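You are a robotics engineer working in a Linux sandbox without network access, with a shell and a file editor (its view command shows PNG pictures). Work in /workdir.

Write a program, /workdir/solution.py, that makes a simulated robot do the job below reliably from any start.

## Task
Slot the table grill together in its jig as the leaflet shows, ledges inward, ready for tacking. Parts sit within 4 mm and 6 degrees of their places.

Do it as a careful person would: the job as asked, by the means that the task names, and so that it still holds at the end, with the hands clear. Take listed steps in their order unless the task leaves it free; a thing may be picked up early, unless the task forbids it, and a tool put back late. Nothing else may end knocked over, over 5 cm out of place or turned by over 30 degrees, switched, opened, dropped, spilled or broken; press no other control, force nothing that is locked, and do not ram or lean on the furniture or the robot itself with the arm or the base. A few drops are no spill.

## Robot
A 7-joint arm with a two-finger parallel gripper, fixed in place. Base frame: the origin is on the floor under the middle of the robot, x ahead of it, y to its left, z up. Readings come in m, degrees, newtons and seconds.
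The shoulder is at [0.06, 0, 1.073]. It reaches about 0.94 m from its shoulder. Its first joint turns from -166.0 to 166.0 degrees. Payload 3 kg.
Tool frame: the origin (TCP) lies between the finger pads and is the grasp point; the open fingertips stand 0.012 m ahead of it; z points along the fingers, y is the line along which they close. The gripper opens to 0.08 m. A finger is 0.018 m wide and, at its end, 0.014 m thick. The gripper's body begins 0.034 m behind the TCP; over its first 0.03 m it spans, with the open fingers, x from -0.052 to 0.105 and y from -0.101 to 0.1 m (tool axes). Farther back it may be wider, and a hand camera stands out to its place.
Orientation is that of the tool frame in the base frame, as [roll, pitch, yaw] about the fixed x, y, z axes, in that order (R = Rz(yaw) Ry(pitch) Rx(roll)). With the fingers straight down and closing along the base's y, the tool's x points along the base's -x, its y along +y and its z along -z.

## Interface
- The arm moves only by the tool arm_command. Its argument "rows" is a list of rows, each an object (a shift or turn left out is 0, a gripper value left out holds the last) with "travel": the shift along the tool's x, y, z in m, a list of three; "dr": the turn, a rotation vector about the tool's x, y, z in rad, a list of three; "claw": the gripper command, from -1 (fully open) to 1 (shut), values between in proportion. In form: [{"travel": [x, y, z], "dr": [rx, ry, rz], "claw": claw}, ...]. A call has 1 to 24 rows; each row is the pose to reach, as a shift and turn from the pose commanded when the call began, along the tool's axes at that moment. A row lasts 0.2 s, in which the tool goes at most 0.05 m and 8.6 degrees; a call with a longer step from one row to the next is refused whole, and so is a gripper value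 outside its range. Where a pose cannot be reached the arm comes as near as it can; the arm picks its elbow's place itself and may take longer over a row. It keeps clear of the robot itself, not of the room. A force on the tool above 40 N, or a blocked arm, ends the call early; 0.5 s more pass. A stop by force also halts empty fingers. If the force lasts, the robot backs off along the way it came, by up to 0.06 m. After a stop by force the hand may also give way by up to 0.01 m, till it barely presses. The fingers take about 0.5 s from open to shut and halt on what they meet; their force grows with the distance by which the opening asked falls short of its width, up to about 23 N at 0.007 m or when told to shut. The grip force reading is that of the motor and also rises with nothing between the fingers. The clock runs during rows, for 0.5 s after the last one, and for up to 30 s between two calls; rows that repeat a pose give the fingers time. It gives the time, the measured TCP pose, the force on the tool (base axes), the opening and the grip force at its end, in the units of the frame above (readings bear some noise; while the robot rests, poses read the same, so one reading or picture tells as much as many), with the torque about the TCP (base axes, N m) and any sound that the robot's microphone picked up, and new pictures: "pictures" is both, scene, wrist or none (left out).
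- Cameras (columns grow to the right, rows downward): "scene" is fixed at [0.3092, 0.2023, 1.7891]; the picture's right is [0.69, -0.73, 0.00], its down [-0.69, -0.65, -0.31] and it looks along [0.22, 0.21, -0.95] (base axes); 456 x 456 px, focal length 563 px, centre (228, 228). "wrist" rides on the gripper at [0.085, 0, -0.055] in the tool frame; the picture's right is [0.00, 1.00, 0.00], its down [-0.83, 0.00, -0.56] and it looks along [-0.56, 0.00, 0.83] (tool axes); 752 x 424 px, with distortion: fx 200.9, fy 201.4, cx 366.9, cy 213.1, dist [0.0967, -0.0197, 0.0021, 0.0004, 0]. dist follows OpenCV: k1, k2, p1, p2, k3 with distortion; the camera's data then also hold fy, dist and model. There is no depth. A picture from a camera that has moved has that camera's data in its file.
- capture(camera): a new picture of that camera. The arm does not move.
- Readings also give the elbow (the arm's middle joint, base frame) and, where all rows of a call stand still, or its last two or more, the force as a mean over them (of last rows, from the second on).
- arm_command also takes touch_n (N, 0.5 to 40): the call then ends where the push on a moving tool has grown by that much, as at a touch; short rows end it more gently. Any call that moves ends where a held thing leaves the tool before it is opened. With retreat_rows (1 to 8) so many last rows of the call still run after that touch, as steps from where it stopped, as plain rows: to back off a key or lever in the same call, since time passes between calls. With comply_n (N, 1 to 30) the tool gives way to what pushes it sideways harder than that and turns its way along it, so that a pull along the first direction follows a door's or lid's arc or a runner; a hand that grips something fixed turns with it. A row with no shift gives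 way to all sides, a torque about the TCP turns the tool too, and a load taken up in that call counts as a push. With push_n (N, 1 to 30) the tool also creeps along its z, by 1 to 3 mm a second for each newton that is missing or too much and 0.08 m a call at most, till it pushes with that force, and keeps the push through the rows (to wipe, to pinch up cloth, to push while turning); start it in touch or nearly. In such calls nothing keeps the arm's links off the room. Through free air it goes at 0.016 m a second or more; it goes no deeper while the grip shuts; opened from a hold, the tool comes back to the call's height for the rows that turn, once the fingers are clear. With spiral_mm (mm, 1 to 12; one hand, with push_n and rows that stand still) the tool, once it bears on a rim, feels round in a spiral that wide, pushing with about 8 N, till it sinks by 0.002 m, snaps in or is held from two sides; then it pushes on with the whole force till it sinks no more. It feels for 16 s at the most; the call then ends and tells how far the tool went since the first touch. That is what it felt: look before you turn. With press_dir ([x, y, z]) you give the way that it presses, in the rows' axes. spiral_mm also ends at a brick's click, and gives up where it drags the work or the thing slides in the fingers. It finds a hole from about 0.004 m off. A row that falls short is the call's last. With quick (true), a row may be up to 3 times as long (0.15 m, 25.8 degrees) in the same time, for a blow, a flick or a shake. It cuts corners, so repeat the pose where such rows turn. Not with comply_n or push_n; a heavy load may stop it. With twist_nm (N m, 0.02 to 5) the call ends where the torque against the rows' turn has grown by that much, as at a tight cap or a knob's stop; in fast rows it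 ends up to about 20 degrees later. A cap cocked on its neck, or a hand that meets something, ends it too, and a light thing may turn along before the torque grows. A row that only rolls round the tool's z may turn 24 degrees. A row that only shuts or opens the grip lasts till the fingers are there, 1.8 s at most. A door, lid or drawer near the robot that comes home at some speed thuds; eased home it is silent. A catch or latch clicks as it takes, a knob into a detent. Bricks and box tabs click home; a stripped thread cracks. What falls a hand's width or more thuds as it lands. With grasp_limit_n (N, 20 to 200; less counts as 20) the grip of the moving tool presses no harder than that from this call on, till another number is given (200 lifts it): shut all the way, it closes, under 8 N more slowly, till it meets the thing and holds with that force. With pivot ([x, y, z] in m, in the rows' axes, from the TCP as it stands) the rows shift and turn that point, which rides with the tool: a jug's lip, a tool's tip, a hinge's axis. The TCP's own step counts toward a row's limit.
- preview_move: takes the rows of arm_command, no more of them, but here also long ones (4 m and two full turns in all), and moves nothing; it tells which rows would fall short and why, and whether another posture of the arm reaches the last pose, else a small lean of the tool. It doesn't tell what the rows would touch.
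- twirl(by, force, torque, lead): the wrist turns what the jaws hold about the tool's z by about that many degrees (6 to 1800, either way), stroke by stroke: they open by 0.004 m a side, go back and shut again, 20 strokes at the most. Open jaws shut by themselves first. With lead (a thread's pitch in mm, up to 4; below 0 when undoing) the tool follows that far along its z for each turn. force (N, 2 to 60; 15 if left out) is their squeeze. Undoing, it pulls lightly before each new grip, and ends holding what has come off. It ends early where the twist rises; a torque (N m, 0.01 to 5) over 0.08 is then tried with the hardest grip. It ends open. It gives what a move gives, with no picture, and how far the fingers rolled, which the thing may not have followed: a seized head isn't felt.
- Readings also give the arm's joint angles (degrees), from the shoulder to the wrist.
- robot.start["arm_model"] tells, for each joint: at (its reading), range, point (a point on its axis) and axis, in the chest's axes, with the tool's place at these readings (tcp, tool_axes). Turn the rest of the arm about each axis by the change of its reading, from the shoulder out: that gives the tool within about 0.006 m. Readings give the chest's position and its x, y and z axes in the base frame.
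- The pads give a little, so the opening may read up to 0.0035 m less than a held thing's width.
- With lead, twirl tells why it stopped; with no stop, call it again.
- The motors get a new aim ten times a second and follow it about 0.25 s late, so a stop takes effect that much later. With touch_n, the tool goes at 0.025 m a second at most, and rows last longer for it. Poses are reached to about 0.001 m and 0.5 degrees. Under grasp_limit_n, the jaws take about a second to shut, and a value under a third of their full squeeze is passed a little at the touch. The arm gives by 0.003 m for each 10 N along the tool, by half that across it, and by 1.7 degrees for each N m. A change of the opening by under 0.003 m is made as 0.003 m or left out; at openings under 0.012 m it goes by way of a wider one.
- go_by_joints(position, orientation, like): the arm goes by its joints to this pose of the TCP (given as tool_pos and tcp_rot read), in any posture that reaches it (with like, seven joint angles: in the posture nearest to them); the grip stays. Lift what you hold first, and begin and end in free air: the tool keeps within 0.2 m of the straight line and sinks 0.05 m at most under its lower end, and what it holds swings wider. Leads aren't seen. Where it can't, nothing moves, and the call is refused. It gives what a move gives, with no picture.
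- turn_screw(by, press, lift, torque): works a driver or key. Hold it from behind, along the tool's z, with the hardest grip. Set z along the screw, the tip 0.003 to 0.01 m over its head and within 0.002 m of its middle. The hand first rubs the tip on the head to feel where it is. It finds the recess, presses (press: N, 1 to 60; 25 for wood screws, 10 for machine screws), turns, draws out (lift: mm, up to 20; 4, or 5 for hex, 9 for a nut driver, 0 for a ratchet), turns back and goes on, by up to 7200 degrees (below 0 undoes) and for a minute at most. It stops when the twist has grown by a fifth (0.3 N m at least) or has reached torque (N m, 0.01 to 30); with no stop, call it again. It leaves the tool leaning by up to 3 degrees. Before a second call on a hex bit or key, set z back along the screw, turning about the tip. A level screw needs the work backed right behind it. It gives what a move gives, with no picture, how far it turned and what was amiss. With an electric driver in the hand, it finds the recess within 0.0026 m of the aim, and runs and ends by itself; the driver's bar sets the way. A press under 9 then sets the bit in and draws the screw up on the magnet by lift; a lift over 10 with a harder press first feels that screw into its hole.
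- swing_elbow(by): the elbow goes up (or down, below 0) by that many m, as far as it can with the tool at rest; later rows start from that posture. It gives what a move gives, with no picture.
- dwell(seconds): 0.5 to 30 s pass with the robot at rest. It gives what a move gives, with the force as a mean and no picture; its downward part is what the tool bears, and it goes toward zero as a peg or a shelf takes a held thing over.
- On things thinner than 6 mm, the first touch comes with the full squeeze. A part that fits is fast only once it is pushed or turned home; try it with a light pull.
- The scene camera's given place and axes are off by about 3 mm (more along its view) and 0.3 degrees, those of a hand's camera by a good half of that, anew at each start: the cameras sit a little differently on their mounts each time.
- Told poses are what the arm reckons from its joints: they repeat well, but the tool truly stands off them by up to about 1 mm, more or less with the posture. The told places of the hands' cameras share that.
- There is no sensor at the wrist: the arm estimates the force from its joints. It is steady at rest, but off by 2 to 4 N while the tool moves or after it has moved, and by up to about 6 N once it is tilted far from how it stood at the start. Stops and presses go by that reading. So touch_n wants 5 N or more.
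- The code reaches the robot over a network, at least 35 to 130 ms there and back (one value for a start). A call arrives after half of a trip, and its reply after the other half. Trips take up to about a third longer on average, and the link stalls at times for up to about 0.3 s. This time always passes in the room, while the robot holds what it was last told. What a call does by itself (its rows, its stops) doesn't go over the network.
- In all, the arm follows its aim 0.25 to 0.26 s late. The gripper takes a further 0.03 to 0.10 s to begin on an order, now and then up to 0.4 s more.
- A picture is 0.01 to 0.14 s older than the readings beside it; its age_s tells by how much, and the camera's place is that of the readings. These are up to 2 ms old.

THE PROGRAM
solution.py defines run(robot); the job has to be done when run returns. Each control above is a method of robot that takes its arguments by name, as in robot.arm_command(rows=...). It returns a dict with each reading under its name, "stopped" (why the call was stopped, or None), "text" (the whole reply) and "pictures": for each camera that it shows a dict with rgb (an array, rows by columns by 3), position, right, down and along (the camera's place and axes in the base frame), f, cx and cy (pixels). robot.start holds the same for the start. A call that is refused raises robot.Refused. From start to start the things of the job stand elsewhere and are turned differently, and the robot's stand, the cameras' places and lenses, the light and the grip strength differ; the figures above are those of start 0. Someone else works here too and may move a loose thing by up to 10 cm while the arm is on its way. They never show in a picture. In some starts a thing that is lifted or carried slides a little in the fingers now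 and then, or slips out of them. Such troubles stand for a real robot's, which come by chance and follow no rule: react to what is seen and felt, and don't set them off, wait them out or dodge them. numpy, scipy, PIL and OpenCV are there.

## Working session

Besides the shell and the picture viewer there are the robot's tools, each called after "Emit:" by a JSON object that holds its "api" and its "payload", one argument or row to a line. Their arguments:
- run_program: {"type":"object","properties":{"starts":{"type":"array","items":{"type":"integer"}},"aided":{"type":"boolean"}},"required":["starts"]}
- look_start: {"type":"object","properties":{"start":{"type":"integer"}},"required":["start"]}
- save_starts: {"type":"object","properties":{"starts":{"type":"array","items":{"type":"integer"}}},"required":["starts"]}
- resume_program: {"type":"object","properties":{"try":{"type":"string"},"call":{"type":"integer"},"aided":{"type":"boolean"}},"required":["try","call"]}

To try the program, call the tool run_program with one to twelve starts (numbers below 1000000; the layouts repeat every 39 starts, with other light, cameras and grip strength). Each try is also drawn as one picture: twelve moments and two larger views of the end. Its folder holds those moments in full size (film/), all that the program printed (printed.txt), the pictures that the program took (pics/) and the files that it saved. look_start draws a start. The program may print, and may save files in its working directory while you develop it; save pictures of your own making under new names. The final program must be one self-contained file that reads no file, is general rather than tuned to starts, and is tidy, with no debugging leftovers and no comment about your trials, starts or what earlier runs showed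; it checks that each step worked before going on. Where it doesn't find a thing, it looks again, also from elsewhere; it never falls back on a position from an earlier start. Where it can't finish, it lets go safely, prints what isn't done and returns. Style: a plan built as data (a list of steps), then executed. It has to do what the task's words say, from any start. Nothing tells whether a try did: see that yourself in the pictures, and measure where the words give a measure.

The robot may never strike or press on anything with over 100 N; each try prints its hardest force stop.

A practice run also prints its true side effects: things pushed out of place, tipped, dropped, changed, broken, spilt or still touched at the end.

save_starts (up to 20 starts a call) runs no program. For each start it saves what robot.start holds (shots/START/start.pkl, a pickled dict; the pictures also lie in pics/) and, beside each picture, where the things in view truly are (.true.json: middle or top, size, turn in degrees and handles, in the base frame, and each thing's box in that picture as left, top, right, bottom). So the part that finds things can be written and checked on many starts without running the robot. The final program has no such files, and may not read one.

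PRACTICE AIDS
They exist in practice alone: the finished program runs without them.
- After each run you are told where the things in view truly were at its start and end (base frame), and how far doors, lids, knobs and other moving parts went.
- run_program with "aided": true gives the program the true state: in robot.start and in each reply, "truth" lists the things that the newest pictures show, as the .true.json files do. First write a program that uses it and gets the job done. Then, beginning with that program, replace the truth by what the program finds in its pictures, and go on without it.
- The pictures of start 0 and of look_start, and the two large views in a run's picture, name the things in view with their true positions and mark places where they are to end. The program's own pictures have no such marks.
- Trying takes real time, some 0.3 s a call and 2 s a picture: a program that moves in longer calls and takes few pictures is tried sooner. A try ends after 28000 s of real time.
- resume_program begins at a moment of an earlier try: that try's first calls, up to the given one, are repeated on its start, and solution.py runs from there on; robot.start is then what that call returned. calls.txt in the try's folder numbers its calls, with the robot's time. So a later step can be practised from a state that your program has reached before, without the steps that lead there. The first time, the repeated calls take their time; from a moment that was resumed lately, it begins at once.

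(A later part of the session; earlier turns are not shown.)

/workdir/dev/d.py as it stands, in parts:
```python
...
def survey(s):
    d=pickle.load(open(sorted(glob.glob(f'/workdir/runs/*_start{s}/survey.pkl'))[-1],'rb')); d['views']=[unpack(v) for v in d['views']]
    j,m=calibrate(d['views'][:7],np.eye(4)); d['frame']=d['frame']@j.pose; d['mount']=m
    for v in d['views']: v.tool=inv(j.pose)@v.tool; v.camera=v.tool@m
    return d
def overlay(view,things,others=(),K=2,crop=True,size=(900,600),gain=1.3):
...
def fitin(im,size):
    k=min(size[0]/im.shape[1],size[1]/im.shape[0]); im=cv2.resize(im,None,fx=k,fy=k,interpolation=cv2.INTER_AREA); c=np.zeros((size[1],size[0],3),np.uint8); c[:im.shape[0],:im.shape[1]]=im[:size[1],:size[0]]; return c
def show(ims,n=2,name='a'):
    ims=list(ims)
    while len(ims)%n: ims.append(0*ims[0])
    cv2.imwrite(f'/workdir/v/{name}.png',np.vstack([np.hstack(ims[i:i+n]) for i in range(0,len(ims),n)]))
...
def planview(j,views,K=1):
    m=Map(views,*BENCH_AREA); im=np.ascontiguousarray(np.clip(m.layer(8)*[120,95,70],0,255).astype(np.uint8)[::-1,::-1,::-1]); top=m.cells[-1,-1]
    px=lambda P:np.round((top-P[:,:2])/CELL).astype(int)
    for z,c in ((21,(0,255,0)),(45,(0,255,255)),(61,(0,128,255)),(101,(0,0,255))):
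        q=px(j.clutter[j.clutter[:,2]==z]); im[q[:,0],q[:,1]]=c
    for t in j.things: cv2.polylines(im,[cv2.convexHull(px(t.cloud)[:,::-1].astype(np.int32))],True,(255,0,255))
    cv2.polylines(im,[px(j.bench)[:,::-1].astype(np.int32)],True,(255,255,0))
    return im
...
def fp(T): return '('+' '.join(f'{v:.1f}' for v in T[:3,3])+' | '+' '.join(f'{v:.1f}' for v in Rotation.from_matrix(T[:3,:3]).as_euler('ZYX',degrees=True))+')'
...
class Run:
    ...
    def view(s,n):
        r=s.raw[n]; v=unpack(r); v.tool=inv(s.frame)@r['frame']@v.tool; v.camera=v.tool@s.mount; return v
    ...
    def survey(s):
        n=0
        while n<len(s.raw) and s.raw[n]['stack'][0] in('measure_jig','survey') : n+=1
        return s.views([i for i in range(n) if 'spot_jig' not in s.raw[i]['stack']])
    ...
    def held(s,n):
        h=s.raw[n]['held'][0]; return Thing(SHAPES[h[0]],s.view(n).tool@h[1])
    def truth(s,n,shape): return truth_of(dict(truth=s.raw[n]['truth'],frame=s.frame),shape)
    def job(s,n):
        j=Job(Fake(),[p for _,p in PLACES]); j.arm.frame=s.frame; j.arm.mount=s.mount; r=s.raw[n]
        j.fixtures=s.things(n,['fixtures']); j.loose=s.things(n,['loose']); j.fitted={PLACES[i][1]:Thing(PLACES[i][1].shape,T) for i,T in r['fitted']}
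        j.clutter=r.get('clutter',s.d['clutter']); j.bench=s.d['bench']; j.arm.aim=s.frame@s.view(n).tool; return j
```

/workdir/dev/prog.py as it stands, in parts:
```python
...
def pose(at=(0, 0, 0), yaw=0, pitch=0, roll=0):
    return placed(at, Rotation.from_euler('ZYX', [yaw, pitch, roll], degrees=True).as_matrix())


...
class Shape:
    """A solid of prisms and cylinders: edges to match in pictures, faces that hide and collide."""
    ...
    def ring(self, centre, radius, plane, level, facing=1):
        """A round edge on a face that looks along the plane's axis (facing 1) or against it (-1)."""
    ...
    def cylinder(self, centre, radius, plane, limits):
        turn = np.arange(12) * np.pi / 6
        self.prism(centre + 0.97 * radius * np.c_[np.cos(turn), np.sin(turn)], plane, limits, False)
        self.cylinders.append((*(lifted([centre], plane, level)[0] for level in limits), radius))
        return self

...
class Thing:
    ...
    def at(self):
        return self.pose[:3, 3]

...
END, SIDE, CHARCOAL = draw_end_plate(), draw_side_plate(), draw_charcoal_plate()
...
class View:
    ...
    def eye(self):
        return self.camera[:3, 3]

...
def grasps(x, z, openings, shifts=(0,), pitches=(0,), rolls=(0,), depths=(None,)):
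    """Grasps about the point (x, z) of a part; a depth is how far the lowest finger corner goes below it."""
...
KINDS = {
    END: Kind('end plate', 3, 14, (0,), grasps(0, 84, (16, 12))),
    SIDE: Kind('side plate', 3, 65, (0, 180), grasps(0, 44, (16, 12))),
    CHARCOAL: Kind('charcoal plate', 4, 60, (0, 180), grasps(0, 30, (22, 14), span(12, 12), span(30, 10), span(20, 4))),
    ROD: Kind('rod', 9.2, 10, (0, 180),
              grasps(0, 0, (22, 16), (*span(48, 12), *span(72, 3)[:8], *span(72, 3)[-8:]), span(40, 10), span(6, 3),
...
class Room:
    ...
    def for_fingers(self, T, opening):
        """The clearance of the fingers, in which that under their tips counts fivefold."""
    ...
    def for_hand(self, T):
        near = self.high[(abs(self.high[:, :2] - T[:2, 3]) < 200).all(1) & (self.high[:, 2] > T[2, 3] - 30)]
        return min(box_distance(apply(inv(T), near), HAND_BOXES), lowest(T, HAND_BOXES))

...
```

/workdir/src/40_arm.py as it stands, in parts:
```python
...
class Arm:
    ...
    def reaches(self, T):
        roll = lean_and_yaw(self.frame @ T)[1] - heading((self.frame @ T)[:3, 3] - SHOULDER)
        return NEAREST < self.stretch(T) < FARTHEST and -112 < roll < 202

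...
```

```bash
cd /workdir && echo S1; awk '/fit END.0.0 80/&&!f{f=1} f' runs/014_start1/log.txt | grep -v '  \. ' | cut -c1-200 | head -12;  echo S2; awk '/ pick /&&!f{f=1} f' runs/014_start2/log.txt | cut -c1-300 | head -12; echo S3; awk '/pick CHARCOAL/&&!f{f=1} f' runs/014_start3/log.txt | cut -c1-260 | head -32
```

```text
S1
 246.5 c113 fit END(0.0 80.0 8.0 | 180.0 0.0 0.0)s0.00
 246.5 c113  plan_grasp END(-20.4 203.7 6.9 | -0.0 0.1 0.4)s0.45 room END(0.0 80.0 8.0 | 180.0 0.0 0.0)s0.00 -> [None, inf]  
 246.5 c113  take END(-20.4 203.7 6.9 | -0.0 0.1 0.4)s0.45 END(0.0 80.0 8.0 | 180.0 0.0 0.0)s0.00
 246.5 c113   locate END(-20.4 203.7 6.9 | -0.0 0.1 0.4)s0.45
 259.5 c118    look 27 tool(72.4 293.8 211.9 | -180.0 0.2 -0.1) gap 79.4
 271.9 c123    look 28 tool(-21.5 147.9 167.0 | 0.3 0.0 0.2) gap 79.4
 271.9 c123   locate -> END(-20.4 203.1 6.6 | 0.0 0.1 0.0)s0.45  
 271.9 c123   plan_grasp END(-20.4 203.1 6.6 | 0.0 0.1 0.0)s0.45 room END(0.0 80.0 8.0 | 180.0 0.0 0.0)s0.00 -> [None, inf]  
 271.9 c123  take !! Trouble there is no room to grasp the end plate
 271.9 c123 fit !! Trouble there is no room to grasp the end plate
 271.9 c123 recover
 274.4 c124 fit END(0.0 80.0 8.0 | 180.0 0.0 0.0)s0.00
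S2
  93.2 c35    pick ROD(-58.0 29.3 14.7 | 69.7 0.5 0.0)s0.99 G(0.0 0.0 8.3 | 0.0 0.0 0.0) o22 c0.5
  97.5 c36        . 12 tool(-58.4 29.6 145.2 | 69.8 0.6 -0.2) F [-1.4, -1.9, 2.3] gap 21.8 0.1N J [-9, 5, 0, 144, -1, 30, -78]
  99.1 c37        . 5 tool(-58.3 29.1 63.0 | 69.7 0.6 0.0) F [-0.4, -1.0, 2.5] gap 21.8 0.1N J [-7, 18, -2, 143, 0, 18, -79]
 101.8 c38        STOP stopped in row 10: the force on the tool changed by as much as was asked; the commanded pose now lies on the row's line, as far along as the tool got tool(-57.7 28.6 26.3 | 69.7 0.6 0.0) F [0.8, 0.7, 2.9] gap 21.8 []
 101.8 c38    pick !! Trouble the fingers met something on the way to the rod
 101.8 c38   take !! Trouble the fingers met something on the way to the rod
 101.8 c38  clear_jig !! Trouble the fingers met something on the way to the rod
 101.8 c38  recover
 103.4 c39      . 5 tool(-57.6 28.9 56.4 | 69.7 0.6 -0.1) F [0.5, 0.6, -0.7] gap 21.8 0.1N J [-7, 19, -2, 143, 0, 17, -79]
 103.4 c39  clear_jig
 103.4 c39   plan_grasp ROD(-125.5 -194.5 20.6 | -0.2 0.2 -0.0)s1.00 room -> [G(0.0 0.0 5.5 | 0.0 0.0 0.0) o22 c0.0, 0.44]  
 103.4 c39   plan_grasp ROD(-131.5 -274.0 20.6 | 0.2 0.1 -0.0)s1.00 room -> [G(12.0 0.0 5.5 | 0.0 0.0 0.0) o22 c0.2, 0.16]  
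S3
 339.1 c180   pick CHARCOAL(87.6 -246.3 -1.0 | 87.8 -0.4 0.2)s0.65 G(0.0 0.0 30.0 | 0.0 0.0 0.0) o22 c0.0
 341.0 c181       . 2 tool(87.0 -246.7 143.5 | 87.9 -0.5 0.1) F [1.2, -1.2, -0.2] gap 22.0 0.0N J [-71, 54, 54, 87, -47, 63, -94]
 341.9 c182       . 2 tool(87.3 -246.8 68.0 | 87.9 -0.6 0.2) F [2.0, 0.7, -1.9] gap 22.0 0.1N J [-69, 62, 50, 86, -52, 58, -92]
 342.7 c183       . 1 tool(87.8 -246.1 68.8 | 87.9 -0.6 0.2) F [1.3, 0.5, -3.1] gap 22.0 0.1N J [-69, 62, 50, 86, -52, 58, -92]
 345.3 c184       . 10 tool(87.8 -246.3 28.5 | 87.9 -0.6 0.2) F [1.6, -0.1, -1.5] gap 22.0 0.1N J [-67, 65, 47, 84, -54, 55, -91]
 346.4 c185       . 2 tool(87.9 -246.3 28.6 | 88.0 -0.6 0.2) F [1.6, -0.2, -1.8] gap 3.8 27.3N J [-67, 65, 47, 84, -54, 55, -91]
 347.9 c186       STOP stopped in row 6: the held thing left the tool; the commanded pose is now the measured one tool(87.1 -247.1 56.6 | 87.9 -0.5 0.2) F [1.7, -1.3, -1.6] gap 0.0 []
 347.9 c186   pick !! Slipped the part slipped out of the fingers
 347.9 c186  take !! Slipped the part slipped out of the fingers
 347.9 c186 fit !! Slipped the part slipped out of the fingers
 347.9 c186 recover
 349.5 c187     . 5 tool(87.3 -247.5 86.5 | 87.9 -0.6 0.2) F [-1.0, 0.2, -1.8] gap 0.0 21.0N J [-69, 59, 50, 86, -50, 59, -93]
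 349.5 c187 fit CHARCOAL(0.0 0.0 53.0 | 90.0 0.0 0.0)s0.00
 349.5 c187  survey
 350.6 c188      . 2 tool(86.4 -247.0 145.1 | 87.9 -0.6 0.2) F [1.5, 0.4, -1.0] gap 0.0 20.5N J [-71, 54, 53, 87, -46, 63, -94]
 354.4 c189      . 16 tool(30.3 -289.9 189.6 | -0.1 9.9 0.0) F [0.5, 0.0, -1.9] gap 79.7 0.0N J [-66, 43, 41, 86, -33, 72, -16]
 355.1 c190   look 36 tool(30.3 -290.0 189.8 | -0.1 9.9 0.1) gap 79.7
 357.1 c191      . 7 tool(-140.3 -330.4 190.4 | -0.1 9.8 0.1) F [0.2, 0.5, -1.7] gap 79.7 0.0N J [-89, 24, 44, 113, -28, 58, -28]
 357.9 c192   look 37 tool(-140.1 -330.4 190.2 | -0.2 9.8 0.1) gap 79.7
 360.3 c193      . 9 tool(-150.0 -90.5 189.9 | -0.1 9.7 0.0) F [1.3, -0.4, -2.3] gap 79.7 0.1N J [-86, -10, 60, 146, 5, 47, -31]
 361.1 c194   look 38 tool(-149.8 -90.6 189.9 | -0.2 9.8 0.1) gap 79.7
 363.5 c195      . 9 tool(-150.2 160.2 190.0 | -0.1 9.8 0.0) F [0.0, 0.4, -1.5] gap 79.7 0.1N J [-56, -28, 66, 152, 32, 55, -17]
 364.2 c196   look 39 tool(-150.1 159.9 190.0 | -0.2 9.7 0.1) gap 79.7
 366.1 c197      . 6 tool(-9.7 199.5 190.4 | -0.1 9.9 0.0) F [0.8, -0.2, -2.7] gap 79.7 0.0N J [-105, -25, 112, 125, 28, 58, -10]
 366.8 c198   look 40 tool(-10.1 199.6 190.3 | -0.2 9.8 0.0) gap 79.7
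 369.6 c199      . 11 tool(60.3 -129.7 189.6 | 0.1 10.0 0.2) F [0.8, 1.2, -2.5] gap 79.7 0.0N J [-154, -42, 122, 99, 33, 68, -42]
 370.4 c200   look 41 tool(60.1 -129.9 189.5 | 0.0 9.9 0.1) gap 79.7
 372.4 c201      . 7 tool(59.5 59.9 189.6 | 0.1 9.9 0.0) F [0.0, 0.2, -2.9] gap 79.7 0.1N J [-131, -35, 120, 110, 31, 64, -26]
 373.2 c202   look 42 tool(59.6 59.9 189.7 | -0.0 9.9 0.1) gap 79.7
 374.8 c203      . 5 tool(-40.4 59.5 189.6 | 0.1 9.9 0.2) F [0.8, 0.4, -2.0] gap 79.7 0.0N J [-110, -20, 103, 132, 22, 54, -22]
 375.5 c204   look 43 tool(-39.9 59.5 189.7 | -0.0 9.9 0.2) gap 79.7
 377.3 c205      . 6 tool(-39.8 -80.0 189.9 | 0.1 10.0 0.2) F [0.9, 0.4, -0.9] gap 79.7 0.0N J [-133, -26, 110, 126, 25, 57, -39]
```

```bash
cd /workdir/dev && rm -f ../v/a.png && cat > e4.py <<'EOF'
from d import *
R=Run(1); j=R.job(28)
part=[t for t in j.loose if t.shape is END][0]
T=part.pose@KINDS[END].grasps[0].pose
room=j.room(part); print(room.for_fingers(T,16),room.for_hand(T),j.arm.reaches(T))
c=j.clutter; m=(abs(c[:,:2]-part.at[:2])<130).all(1)&(c[:,2]>30); print(len(c[m]),c[m].min(0),c[m].max(0))
im=planview(j,R.survey())
R2=Run(2); B=Shape()
for x,y in itertools.product((84,-84),(40,-40)): B.cylinder((x,y),6,'xy',(8,13)).ring((x,y),6,'xy',13)
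show([fitin(im,(700,450))]+[overlay(R2.view(n),[Thing(B,np.eye(4))],K=4,size=(700,450)) for n in (1,3,6)])
EOF
python e4.py
```

```text
37.05513749881766 -12.880418697063902 True
664 [-98.5 229.5  37. ] [ 29. 252. 269.]
```

View /workdir/v/a.png

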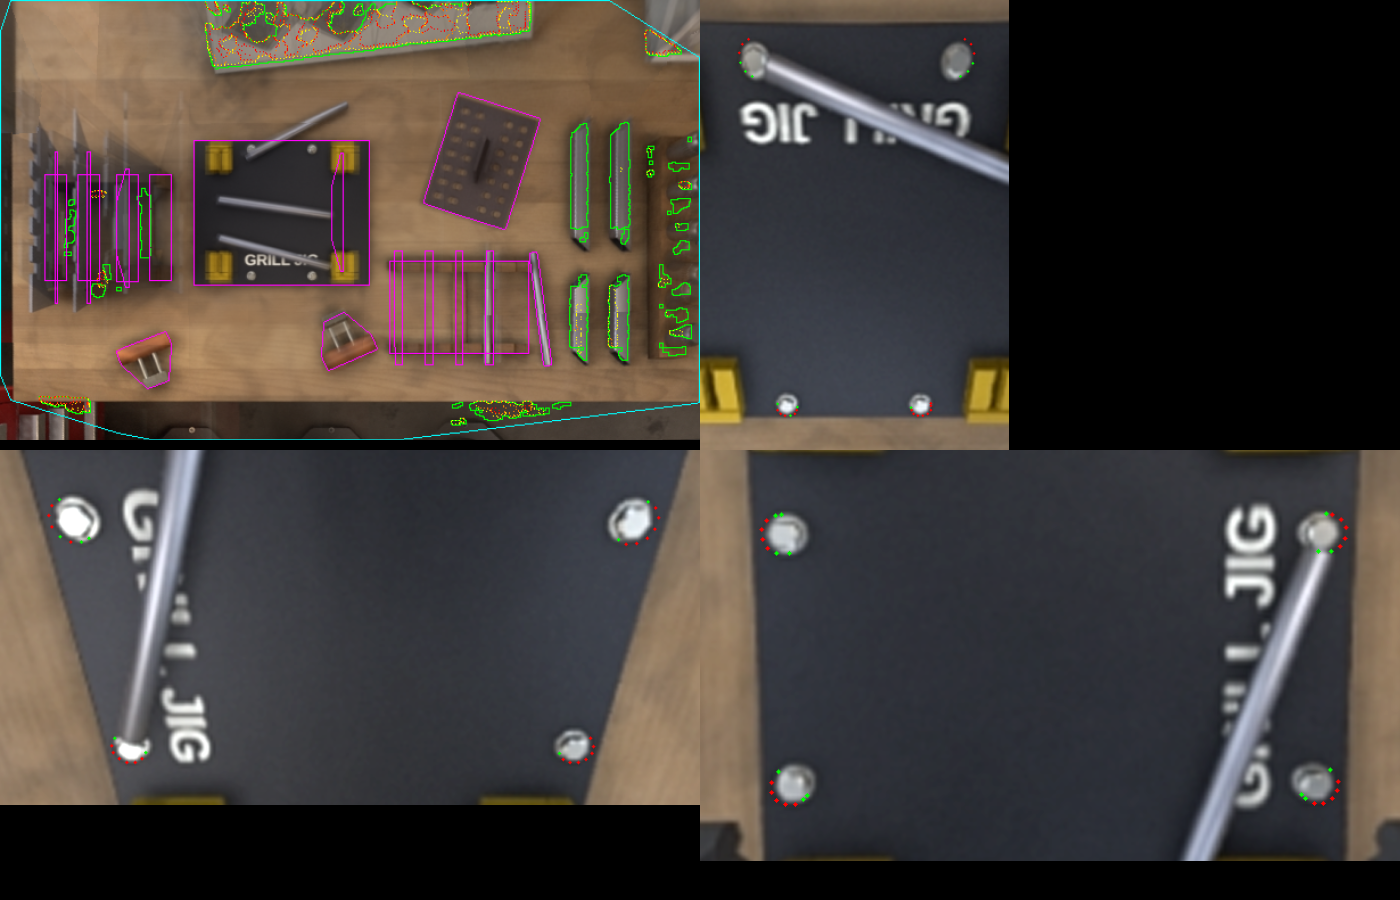

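```bash
cd /workdir && grep 'STOP\| pick R' runs/014_start2/log.txt | sed 's/stopped in row \([0-9]*\): the force.*got/row \1/' | cut -c1-200; cat runs/01[34]*/log.txt | grep -A1 'STOP.*force on' | grep -B1 feel_to | sed 's/stopped in row \([0-9]*\): the force.*got/row \1/' | grep STOP | cut -c1-150
```

```text
  93.2 c35    pick ROD(-58.0 29.3 14.7 | 69.7 0.5 0.0)s0.99 G(0.0 0.0 8.3 | 0.0 0.0 0.0) o22 c0.5
 101.8 c38        STOP row 10 tool(-57.7 28.6 26.3 | 69.7 0.6 0.0) F [0.8, 0.7, 2.9] gap 21.8 []
 109.6 c44    pick ROD(-55.7 35.0 14.3 | 69.9 -0.3 -0.0)s0.99 G(0.0 0.0 8.3 | 0.0 0.0 0.0) o22 c0.5
 117.1 c47        STOP row 11 tool(-55.7 35.5 25.9 | 69.6 -0.4 0.1) F [-0.8, 1.0, 2.7] gap 21.8 []
 125.6 c53    pick ROD(-55.9 34.5 13.7 | 69.8 -0.3 0.0)s0.99 G(0.0 0.0 8.3 | 0.0 0.0 0.0) o22 c0.5
 133.6 c57        STOP row 10 tool(-55.3 33.8 26.0 | 70.0 -0.4 0.0) F [-2.3, -0.1, 6.0] gap 21.8 []
 142.2 c63    pick ROD(-57.6 29.9 14.0 | 69.8 -0.3 -0.0)s0.99 G(0.0 0.0 8.3 | 0.0 0.0 0.0) o22 c0.5
 150.2 c67        STOP row 10 tool(-57.5 29.8 26.1 | 70.0 0.1 0.0) F [0.4, -0.8, 3.1] gap 21.4 []
 202.3 c83         STOP row 9 tool(0.7 -79.9 92.1 | -0.2 -0.0 -0.1) F [-1.1, -1.2, -2.8] gap 2.8 []
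 249.9 c109        STOP row 9 tool(0.1 80.1 92.5 | 0.1 -0.2 0.1) F [-0.3, -0.9, -2.6] gap 2.8 []
 291.6 c133        STOP row 10 tool(60.4 -0.1 92.5 | 90.1 0.3 0.5) F [-1.0, -1.3, -1.0] gap 2.8 []
 332.2 c158         STOP row 17 tool(-59.9 -2.2 122.6 | 90.0 2.7 -0.0) F [0.4, -0.8, -2.8] gap 2.8 []
 341.6 c165        STOP row 10 tool(-59.8 -0.7 92.6 | 89.9 0.5 0.2) F [0.5, -0.6, -2.6] gap 2.8 []
 240.6 c108        STOP row 9 tool(0.2 -79.6 93.2 | -0.1 -0.4 -0.0) F [0.2, 0.4, -2.2] gap 2.9 []
 150.7 c66         STOP row 9 tool(0.3 -80.0 93.4 | 0.1 -0.4 -0.1) F [1.0, 0.0, -2.8] gap 2.9 []
 233.7 c111         STOP row 17 tool(60.5 -7.7 138.6 | 90.4 7.2 0.4) F [1.7, -0.4, -4.3] gap 2.9 []
 236.8 c114         STOP row 5 tool(59.1 -8.7 138.9 | 90.1 7.7 -0.4) F [1.2, -1.0, -5.2] gap 2.9 []
 240.0 c117         STOP row 5 tool(60.6 -7.5 138.8 | 90.0 7.8 0.6) F [1.4, -0.5, -5.3] gap 2.9 []
 243.2 c120         STOP row 5 tool(60.7 -6.4 138.7 | 90.0 7.9 0.6) F [2.3, -1.1, -5.4] gap 2.9 []
 246.3 c123         STOP row 5 tool(60.5 -9.2 139.0 | 89.9 7.6 0.2) F [1.5, 0.5, -4.9] gap 2.9 []
 249.3 c126         STOP row 5 tool(59.3 -6.1 138.9 | 90.3 7.7 -0.0) F [1.8, 0.6, -5.1] gap 2.9 []
 252.4 c129         STOP row 5 tool(60.9 -8.4 138.7 | 90.3 7.7 -0.0) F [0.1, -0.3, -4.5] gap 2.9 []
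 255.4 c132         STOP row 5 tool(61.0 -7.0 138.7 | 90.3 7.7 0.2) F [-0.1, -0.2, -4.1] gap 2.9 []
 258.5 c135         STOP row 5 tool(60.0 -9.0 138.8 | 89.8 7.6 0.2) F [-0.1, 0.9, -3.0] gap 2.9 []
 280.9 c146        STOP row 11 tool(59.6 0.1 109.2 | -89.8 7.3 -0.1) F [1.1, -1.2, -2.8] gap 2.9 []
 326.9 c171        STOP row 10 tool(-59.9 -0.5 93.1 | 90.1 -0.0 0.2) F [0.9, 0.1, -5.5] gap 2.9 []
```

```bash
cd /workdir && awk '/pick SIDE/&&!f{f=1} f' runs/014_start3/log.txt | sed 's/stopped in row \([0-9]*\): the force.*got/row \1/' | grep -v 'feel_to\|  \. ' | cut -c1-200 | head -42; grep read_grip runs/014*/log.txt | cut -c6-
```

```text
 206.6 c99    pick SIDE(-20.3 253.3 6.8 | 179.9 -0.1 0.2)s0.40 G(0.0 0.0 44.0 | 0.0 0.0 0.0) o16 c0.0
 221.3 c106  put SIDE(60.0 0.0 48.0 | 90.0 0.0 0.0)s0.00 65 True
 221.3 c106   hover SIDE(60.0 0.0 48.0 | 90.0 0.0 0.0)s0.00 65
 227.3 c109     look 27 tool(60.0 -0.5 183.0 | 89.9 0.1 -0.0) gap 2.9
 227.3 c109    read_grip -> None SIDE(-11.4 0.0 54.6 | -179.9 4.4 179.8)s0.64 
 227.3 c109   hover -> (60.0 0.0 48.0 | 90.0 0.0 0.0)  
 227.3 c109   mesh_side_plate (60.0 0.0 48.0 | 90.0 0.0 0.0)
 227.3 c109    line_up (60.0 -3.7 120.5 | 90.0 3.2 0.0)
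 229.8 c110    line_up -> [ 0. -0.  0.]  
 229.8 c110    lower (60.0 -3.7 76.5 | 90.0 3.2 0.0) [ 0. -0.  0.]
 233.7 c111         STOP row 17 tool(60.5 -7.7 138.6 | 90.4 7.2 0.4) F [1.7, -0.4, -4.3] gap 2.9 []
 236.8 c114         STOP row 5 tool(59.1 -8.7 138.9 | 90.1 7.7 -0.4) F [1.2, -1.0, -5.2] gap 2.9 []
 240.0 c117         STOP row 5 tool(60.6 -7.5 138.8 | 90.0 7.8 0.6) F [1.4, -0.5, -5.3] gap 2.9 []
 243.2 c120         STOP row 5 tool(60.7 -6.4 138.7 | 90.0 7.9 0.6) F [2.3, -1.1, -5.4] gap 2.9 []
 246.3 c123         STOP row 5 tool(60.5 -9.2 139.0 | 89.9 7.6 0.2) F [1.5, 0.5, -4.9] gap 2.9 []
 249.3 c126         STOP row 5 tool(59.3 -6.1 138.9 | 90.3 7.7 -0.0) F [1.8, 0.6, -5.1] gap 2.9 []
 252.4 c129         STOP row 5 tool(60.9 -8.4 138.7 | 90.3 7.7 -0.0) F [0.1, -0.3, -4.5] gap 2.9 []
 255.4 c132         STOP row 5 tool(61.0 -7.0 138.7 | 90.3 7.7 0.2) F [-0.1, -0.2, -4.1] gap 2.9 []
 258.5 c135         STOP row 5 tool(60.0 -9.0 138.8 | 89.8 7.6 0.2) F [-0.1, 0.9, -3.0] gap 2.9 []
 258.5 c135    lower !! Trouble the side plate would not go down
 258.5 c135   mesh_side_plate !! Trouble the side plate would not go down
 258.5 c135   hover SIDE(60.0 0.0 48.0 | 90.0 0.0 0.0)s0.00 65
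 267.9 c140     look 28 tool(59.5 6.8 193.4 | -89.9 4.6 -0.1) gap 2.9
 267.9 c140    read_grip -> None SIDE(-8.1 0.1 59.5 | -179.8 7.5 179.9)s0.77 
 267.9 c140   hover -> (60.0 0.0 48.0 | -90.0 0.0 0.0)  
 267.9 c140   mesh_side_plate (60.0 0.0 48.0 | -90.0 0.0 0.0)
 267.9 c140    line_up (60.0 -3.7 120.5 | -90.0 -3.2 0.0)
 271.1 c141    line_up -> [-0.  0.  0.]  
 271.1 c141    lower (60.0 -3.7 76.5 | -90.0 -3.2 0.0) [-0.  0.  0.]
 276.0 c143    lower (60.0 -0.4 72.0 | -90.0 0.0 0.0) [-0.  0.  0.]
 277.9 c145   mesh_side_plate -> [-0.  0.  0.]  
 277.9 c145   lower (60.0 0.0 48.0 | -90.0 0.0 0.0) [-0.  0.  0.] 2
 280.9 c146        STOP row 11 tool(59.6 0.1 109.2 | -89.8 7.3 -0.1) F [1.1, -1.2, -2.8] gap 2.9 []
 280.9 c146   release
 283.9 c148  put -> True  cpu 4
 283.9 c148  check SIDE(60.0 0.0 48.0 | 90.0 0.0 0.0)s0.00
 285.7 c150   look 29 tool(15.1 0.2 169.3 | -90.3 0.1 -0.1) gap 79.7
 285.7 c150   inspect SIDE(60.0 0.0 48.0 | 90.0 0.0 0.0)s0.00 [v29] -> True SIDE(59.2 -0.1 48.7 | 89.9 -0.1 0.2)s0.77 
 285.7 c150  check -> True  
 285.7 c150 fit -> None  cpu 5
 285.7 c150 fit SIDE(-60.0 0.0 48.0 | 90.0 0.0 0.0)s0.00
 285.7 c150  plan_grasp SIDE(-20.1 296.8 6.6 | -0.1 -0.2 -0.1)s0.45 room SIDE(-60.0 0.0 48.0 | 90.0 0.0 0.0)s0.00 -> [G(0.0 0.0 44.0 | 0.0 0.0 0.0) o16 c0.0, 0.06]  
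014_start1/log.txt: 114.3 c43      read_grip -> None ROD(-1.8 -0.2 13.9 | 179.7 3.5 180.0)s0.51 
014_start1/log.txt: 150.2 c62      read_grip -> None ROD(-1.7 -0.3 13.5 | 179.9 4.0 180.0)s0.56 
014_start1/log.txt: 196.9 c85      read_grip -> None ROD(36.0 0.2 15.5 | -179.8 10.0 -180.0)s0.64 
014_start1/log.txt: 234.1 c106    read_grip -> None END(0.8 0.0 84.6 | -180.0 -0.5 179.9)s0.70 
014_start3/log.txt: 112.4 c46      read_grip -> None ROD(11.6 -0.2 14.5 | 179.7 4.3 180.0)s0.68 
014_start3/log.txt: 144.1 c64     read_grip -> None END(0.3 0.2 84.7 | -179.8 -0.4 179.9)s0.73 
014_start3/log.txt: 187.6 c87     read_grip -> None END(0.5 0.1 84.8 | 0.2 0.1 -179.9)s0.76 
014_start3/log.txt: 227.3 c109    read_grip -> None SIDE(-11.4 0.0 54.6 | -179.9 4.4 179.8)s0.64 
014_start3/log.txt: 267.9 c140    read_grip -> None SIDE(-8.1 0.1 59.5 | -179.8 7.5 179.9)s0.77 
014_start3/log.txt: 315.4 c166    read_grip -> None SIDE(-0.2 0.0 44.3 | -179.9 -0.1 179.8)s0.74 
```

```bash
cd /workdir/dev && rm -f ../v/a.png && grep -h -B1 read_grip ../runs/014_start1/log.txt ../runs/014_start3/log.txt | grep look | cut -c1-90 && cat > e5.py <<'EOF'
from d import *
ims=[]
for s,n in ((1,16),(1,22),(3,16),(3,27)):
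    R=Run(s); v=R.view(n); h=R.held(n)
    im=overlay(v,[h],K=3,crop=False,size=(2256,1272))[:,700:1500]
    ims.append(fitin(im,(400,640)))
    print(s,n,R.raw[n]['stack'], [fp(inv(v.tool)@T) for T in R.truth(n,h.shape) if norm(T[:3,3]-h.at)<40])
show(ims,4)
EOF
python e5.py
```

```text
 114.3 c43       look 16 tool(-125.7 -233.7 62.1 | 0.1 -0.2 0.1) gap 8.8
 150.2 c62       look 19 tool(-124.9 -193.9 62.0 | 0.4 0.1 0.0) gap 8.8
 196.9 c85       look 22 tool(-87.8 -154.1 60.8 | 0.4 9.4 0.1) gap 8.8
 234.1 c106     look 25 tool(0.3 -79.9 131.2 | 0.0 -0.4 -0.0) gap 2.9
 112.4 c46       look 16 tool(-112.7 -195.0 62.7 | 0.3 -0.1 0.3) gap 9.2
 144.1 c64      look 19 tool(0.3 -79.7 131.3 | -0.1 -0.4 -0.1) gap 2.9
 187.6 c87      look 23 tool(-0.6 79.5 131.8 | -0.1 0.0 0.1) gap 2.9
 227.3 c109     look 27 tool(60.0 -0.5 183.0 | 89.9 0.1 -0.0) gap 2.9
 267.9 c140     look 28 tool(59.5 6.8 193.4 | -89.9 4.6 -0.1) gap 2.9
 315.4 c166     look 32 tool(-60.5 0.9 181.7 | 90.0 0.1 -0.0) gap 2.9
1 16 ['clear_jig', 'lay_aside', 'put', 'hover', 'read_grip'] ['(2.2 -1.1 9.7 | -179.7 -0.2 179.9)']
1 22 ['clear_jig', 'lay_aside', 'put', 'hover', 'read_grip'] ['(35.6 -0.5 16.4 | 0.5 -9.4 -180.0)']
3 16 ['clear_jig', 'lay_aside', 'put', 'hover', 'read_grip'] ['(11.3 -0.9 9.3 | 0.3 0.1 -179.7)']
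3 27 ['fit', 'put', 'hover', 'read_grip'] ['(0.1 -0.9 60.0 | -0.2 -0.2 180.0)']
```

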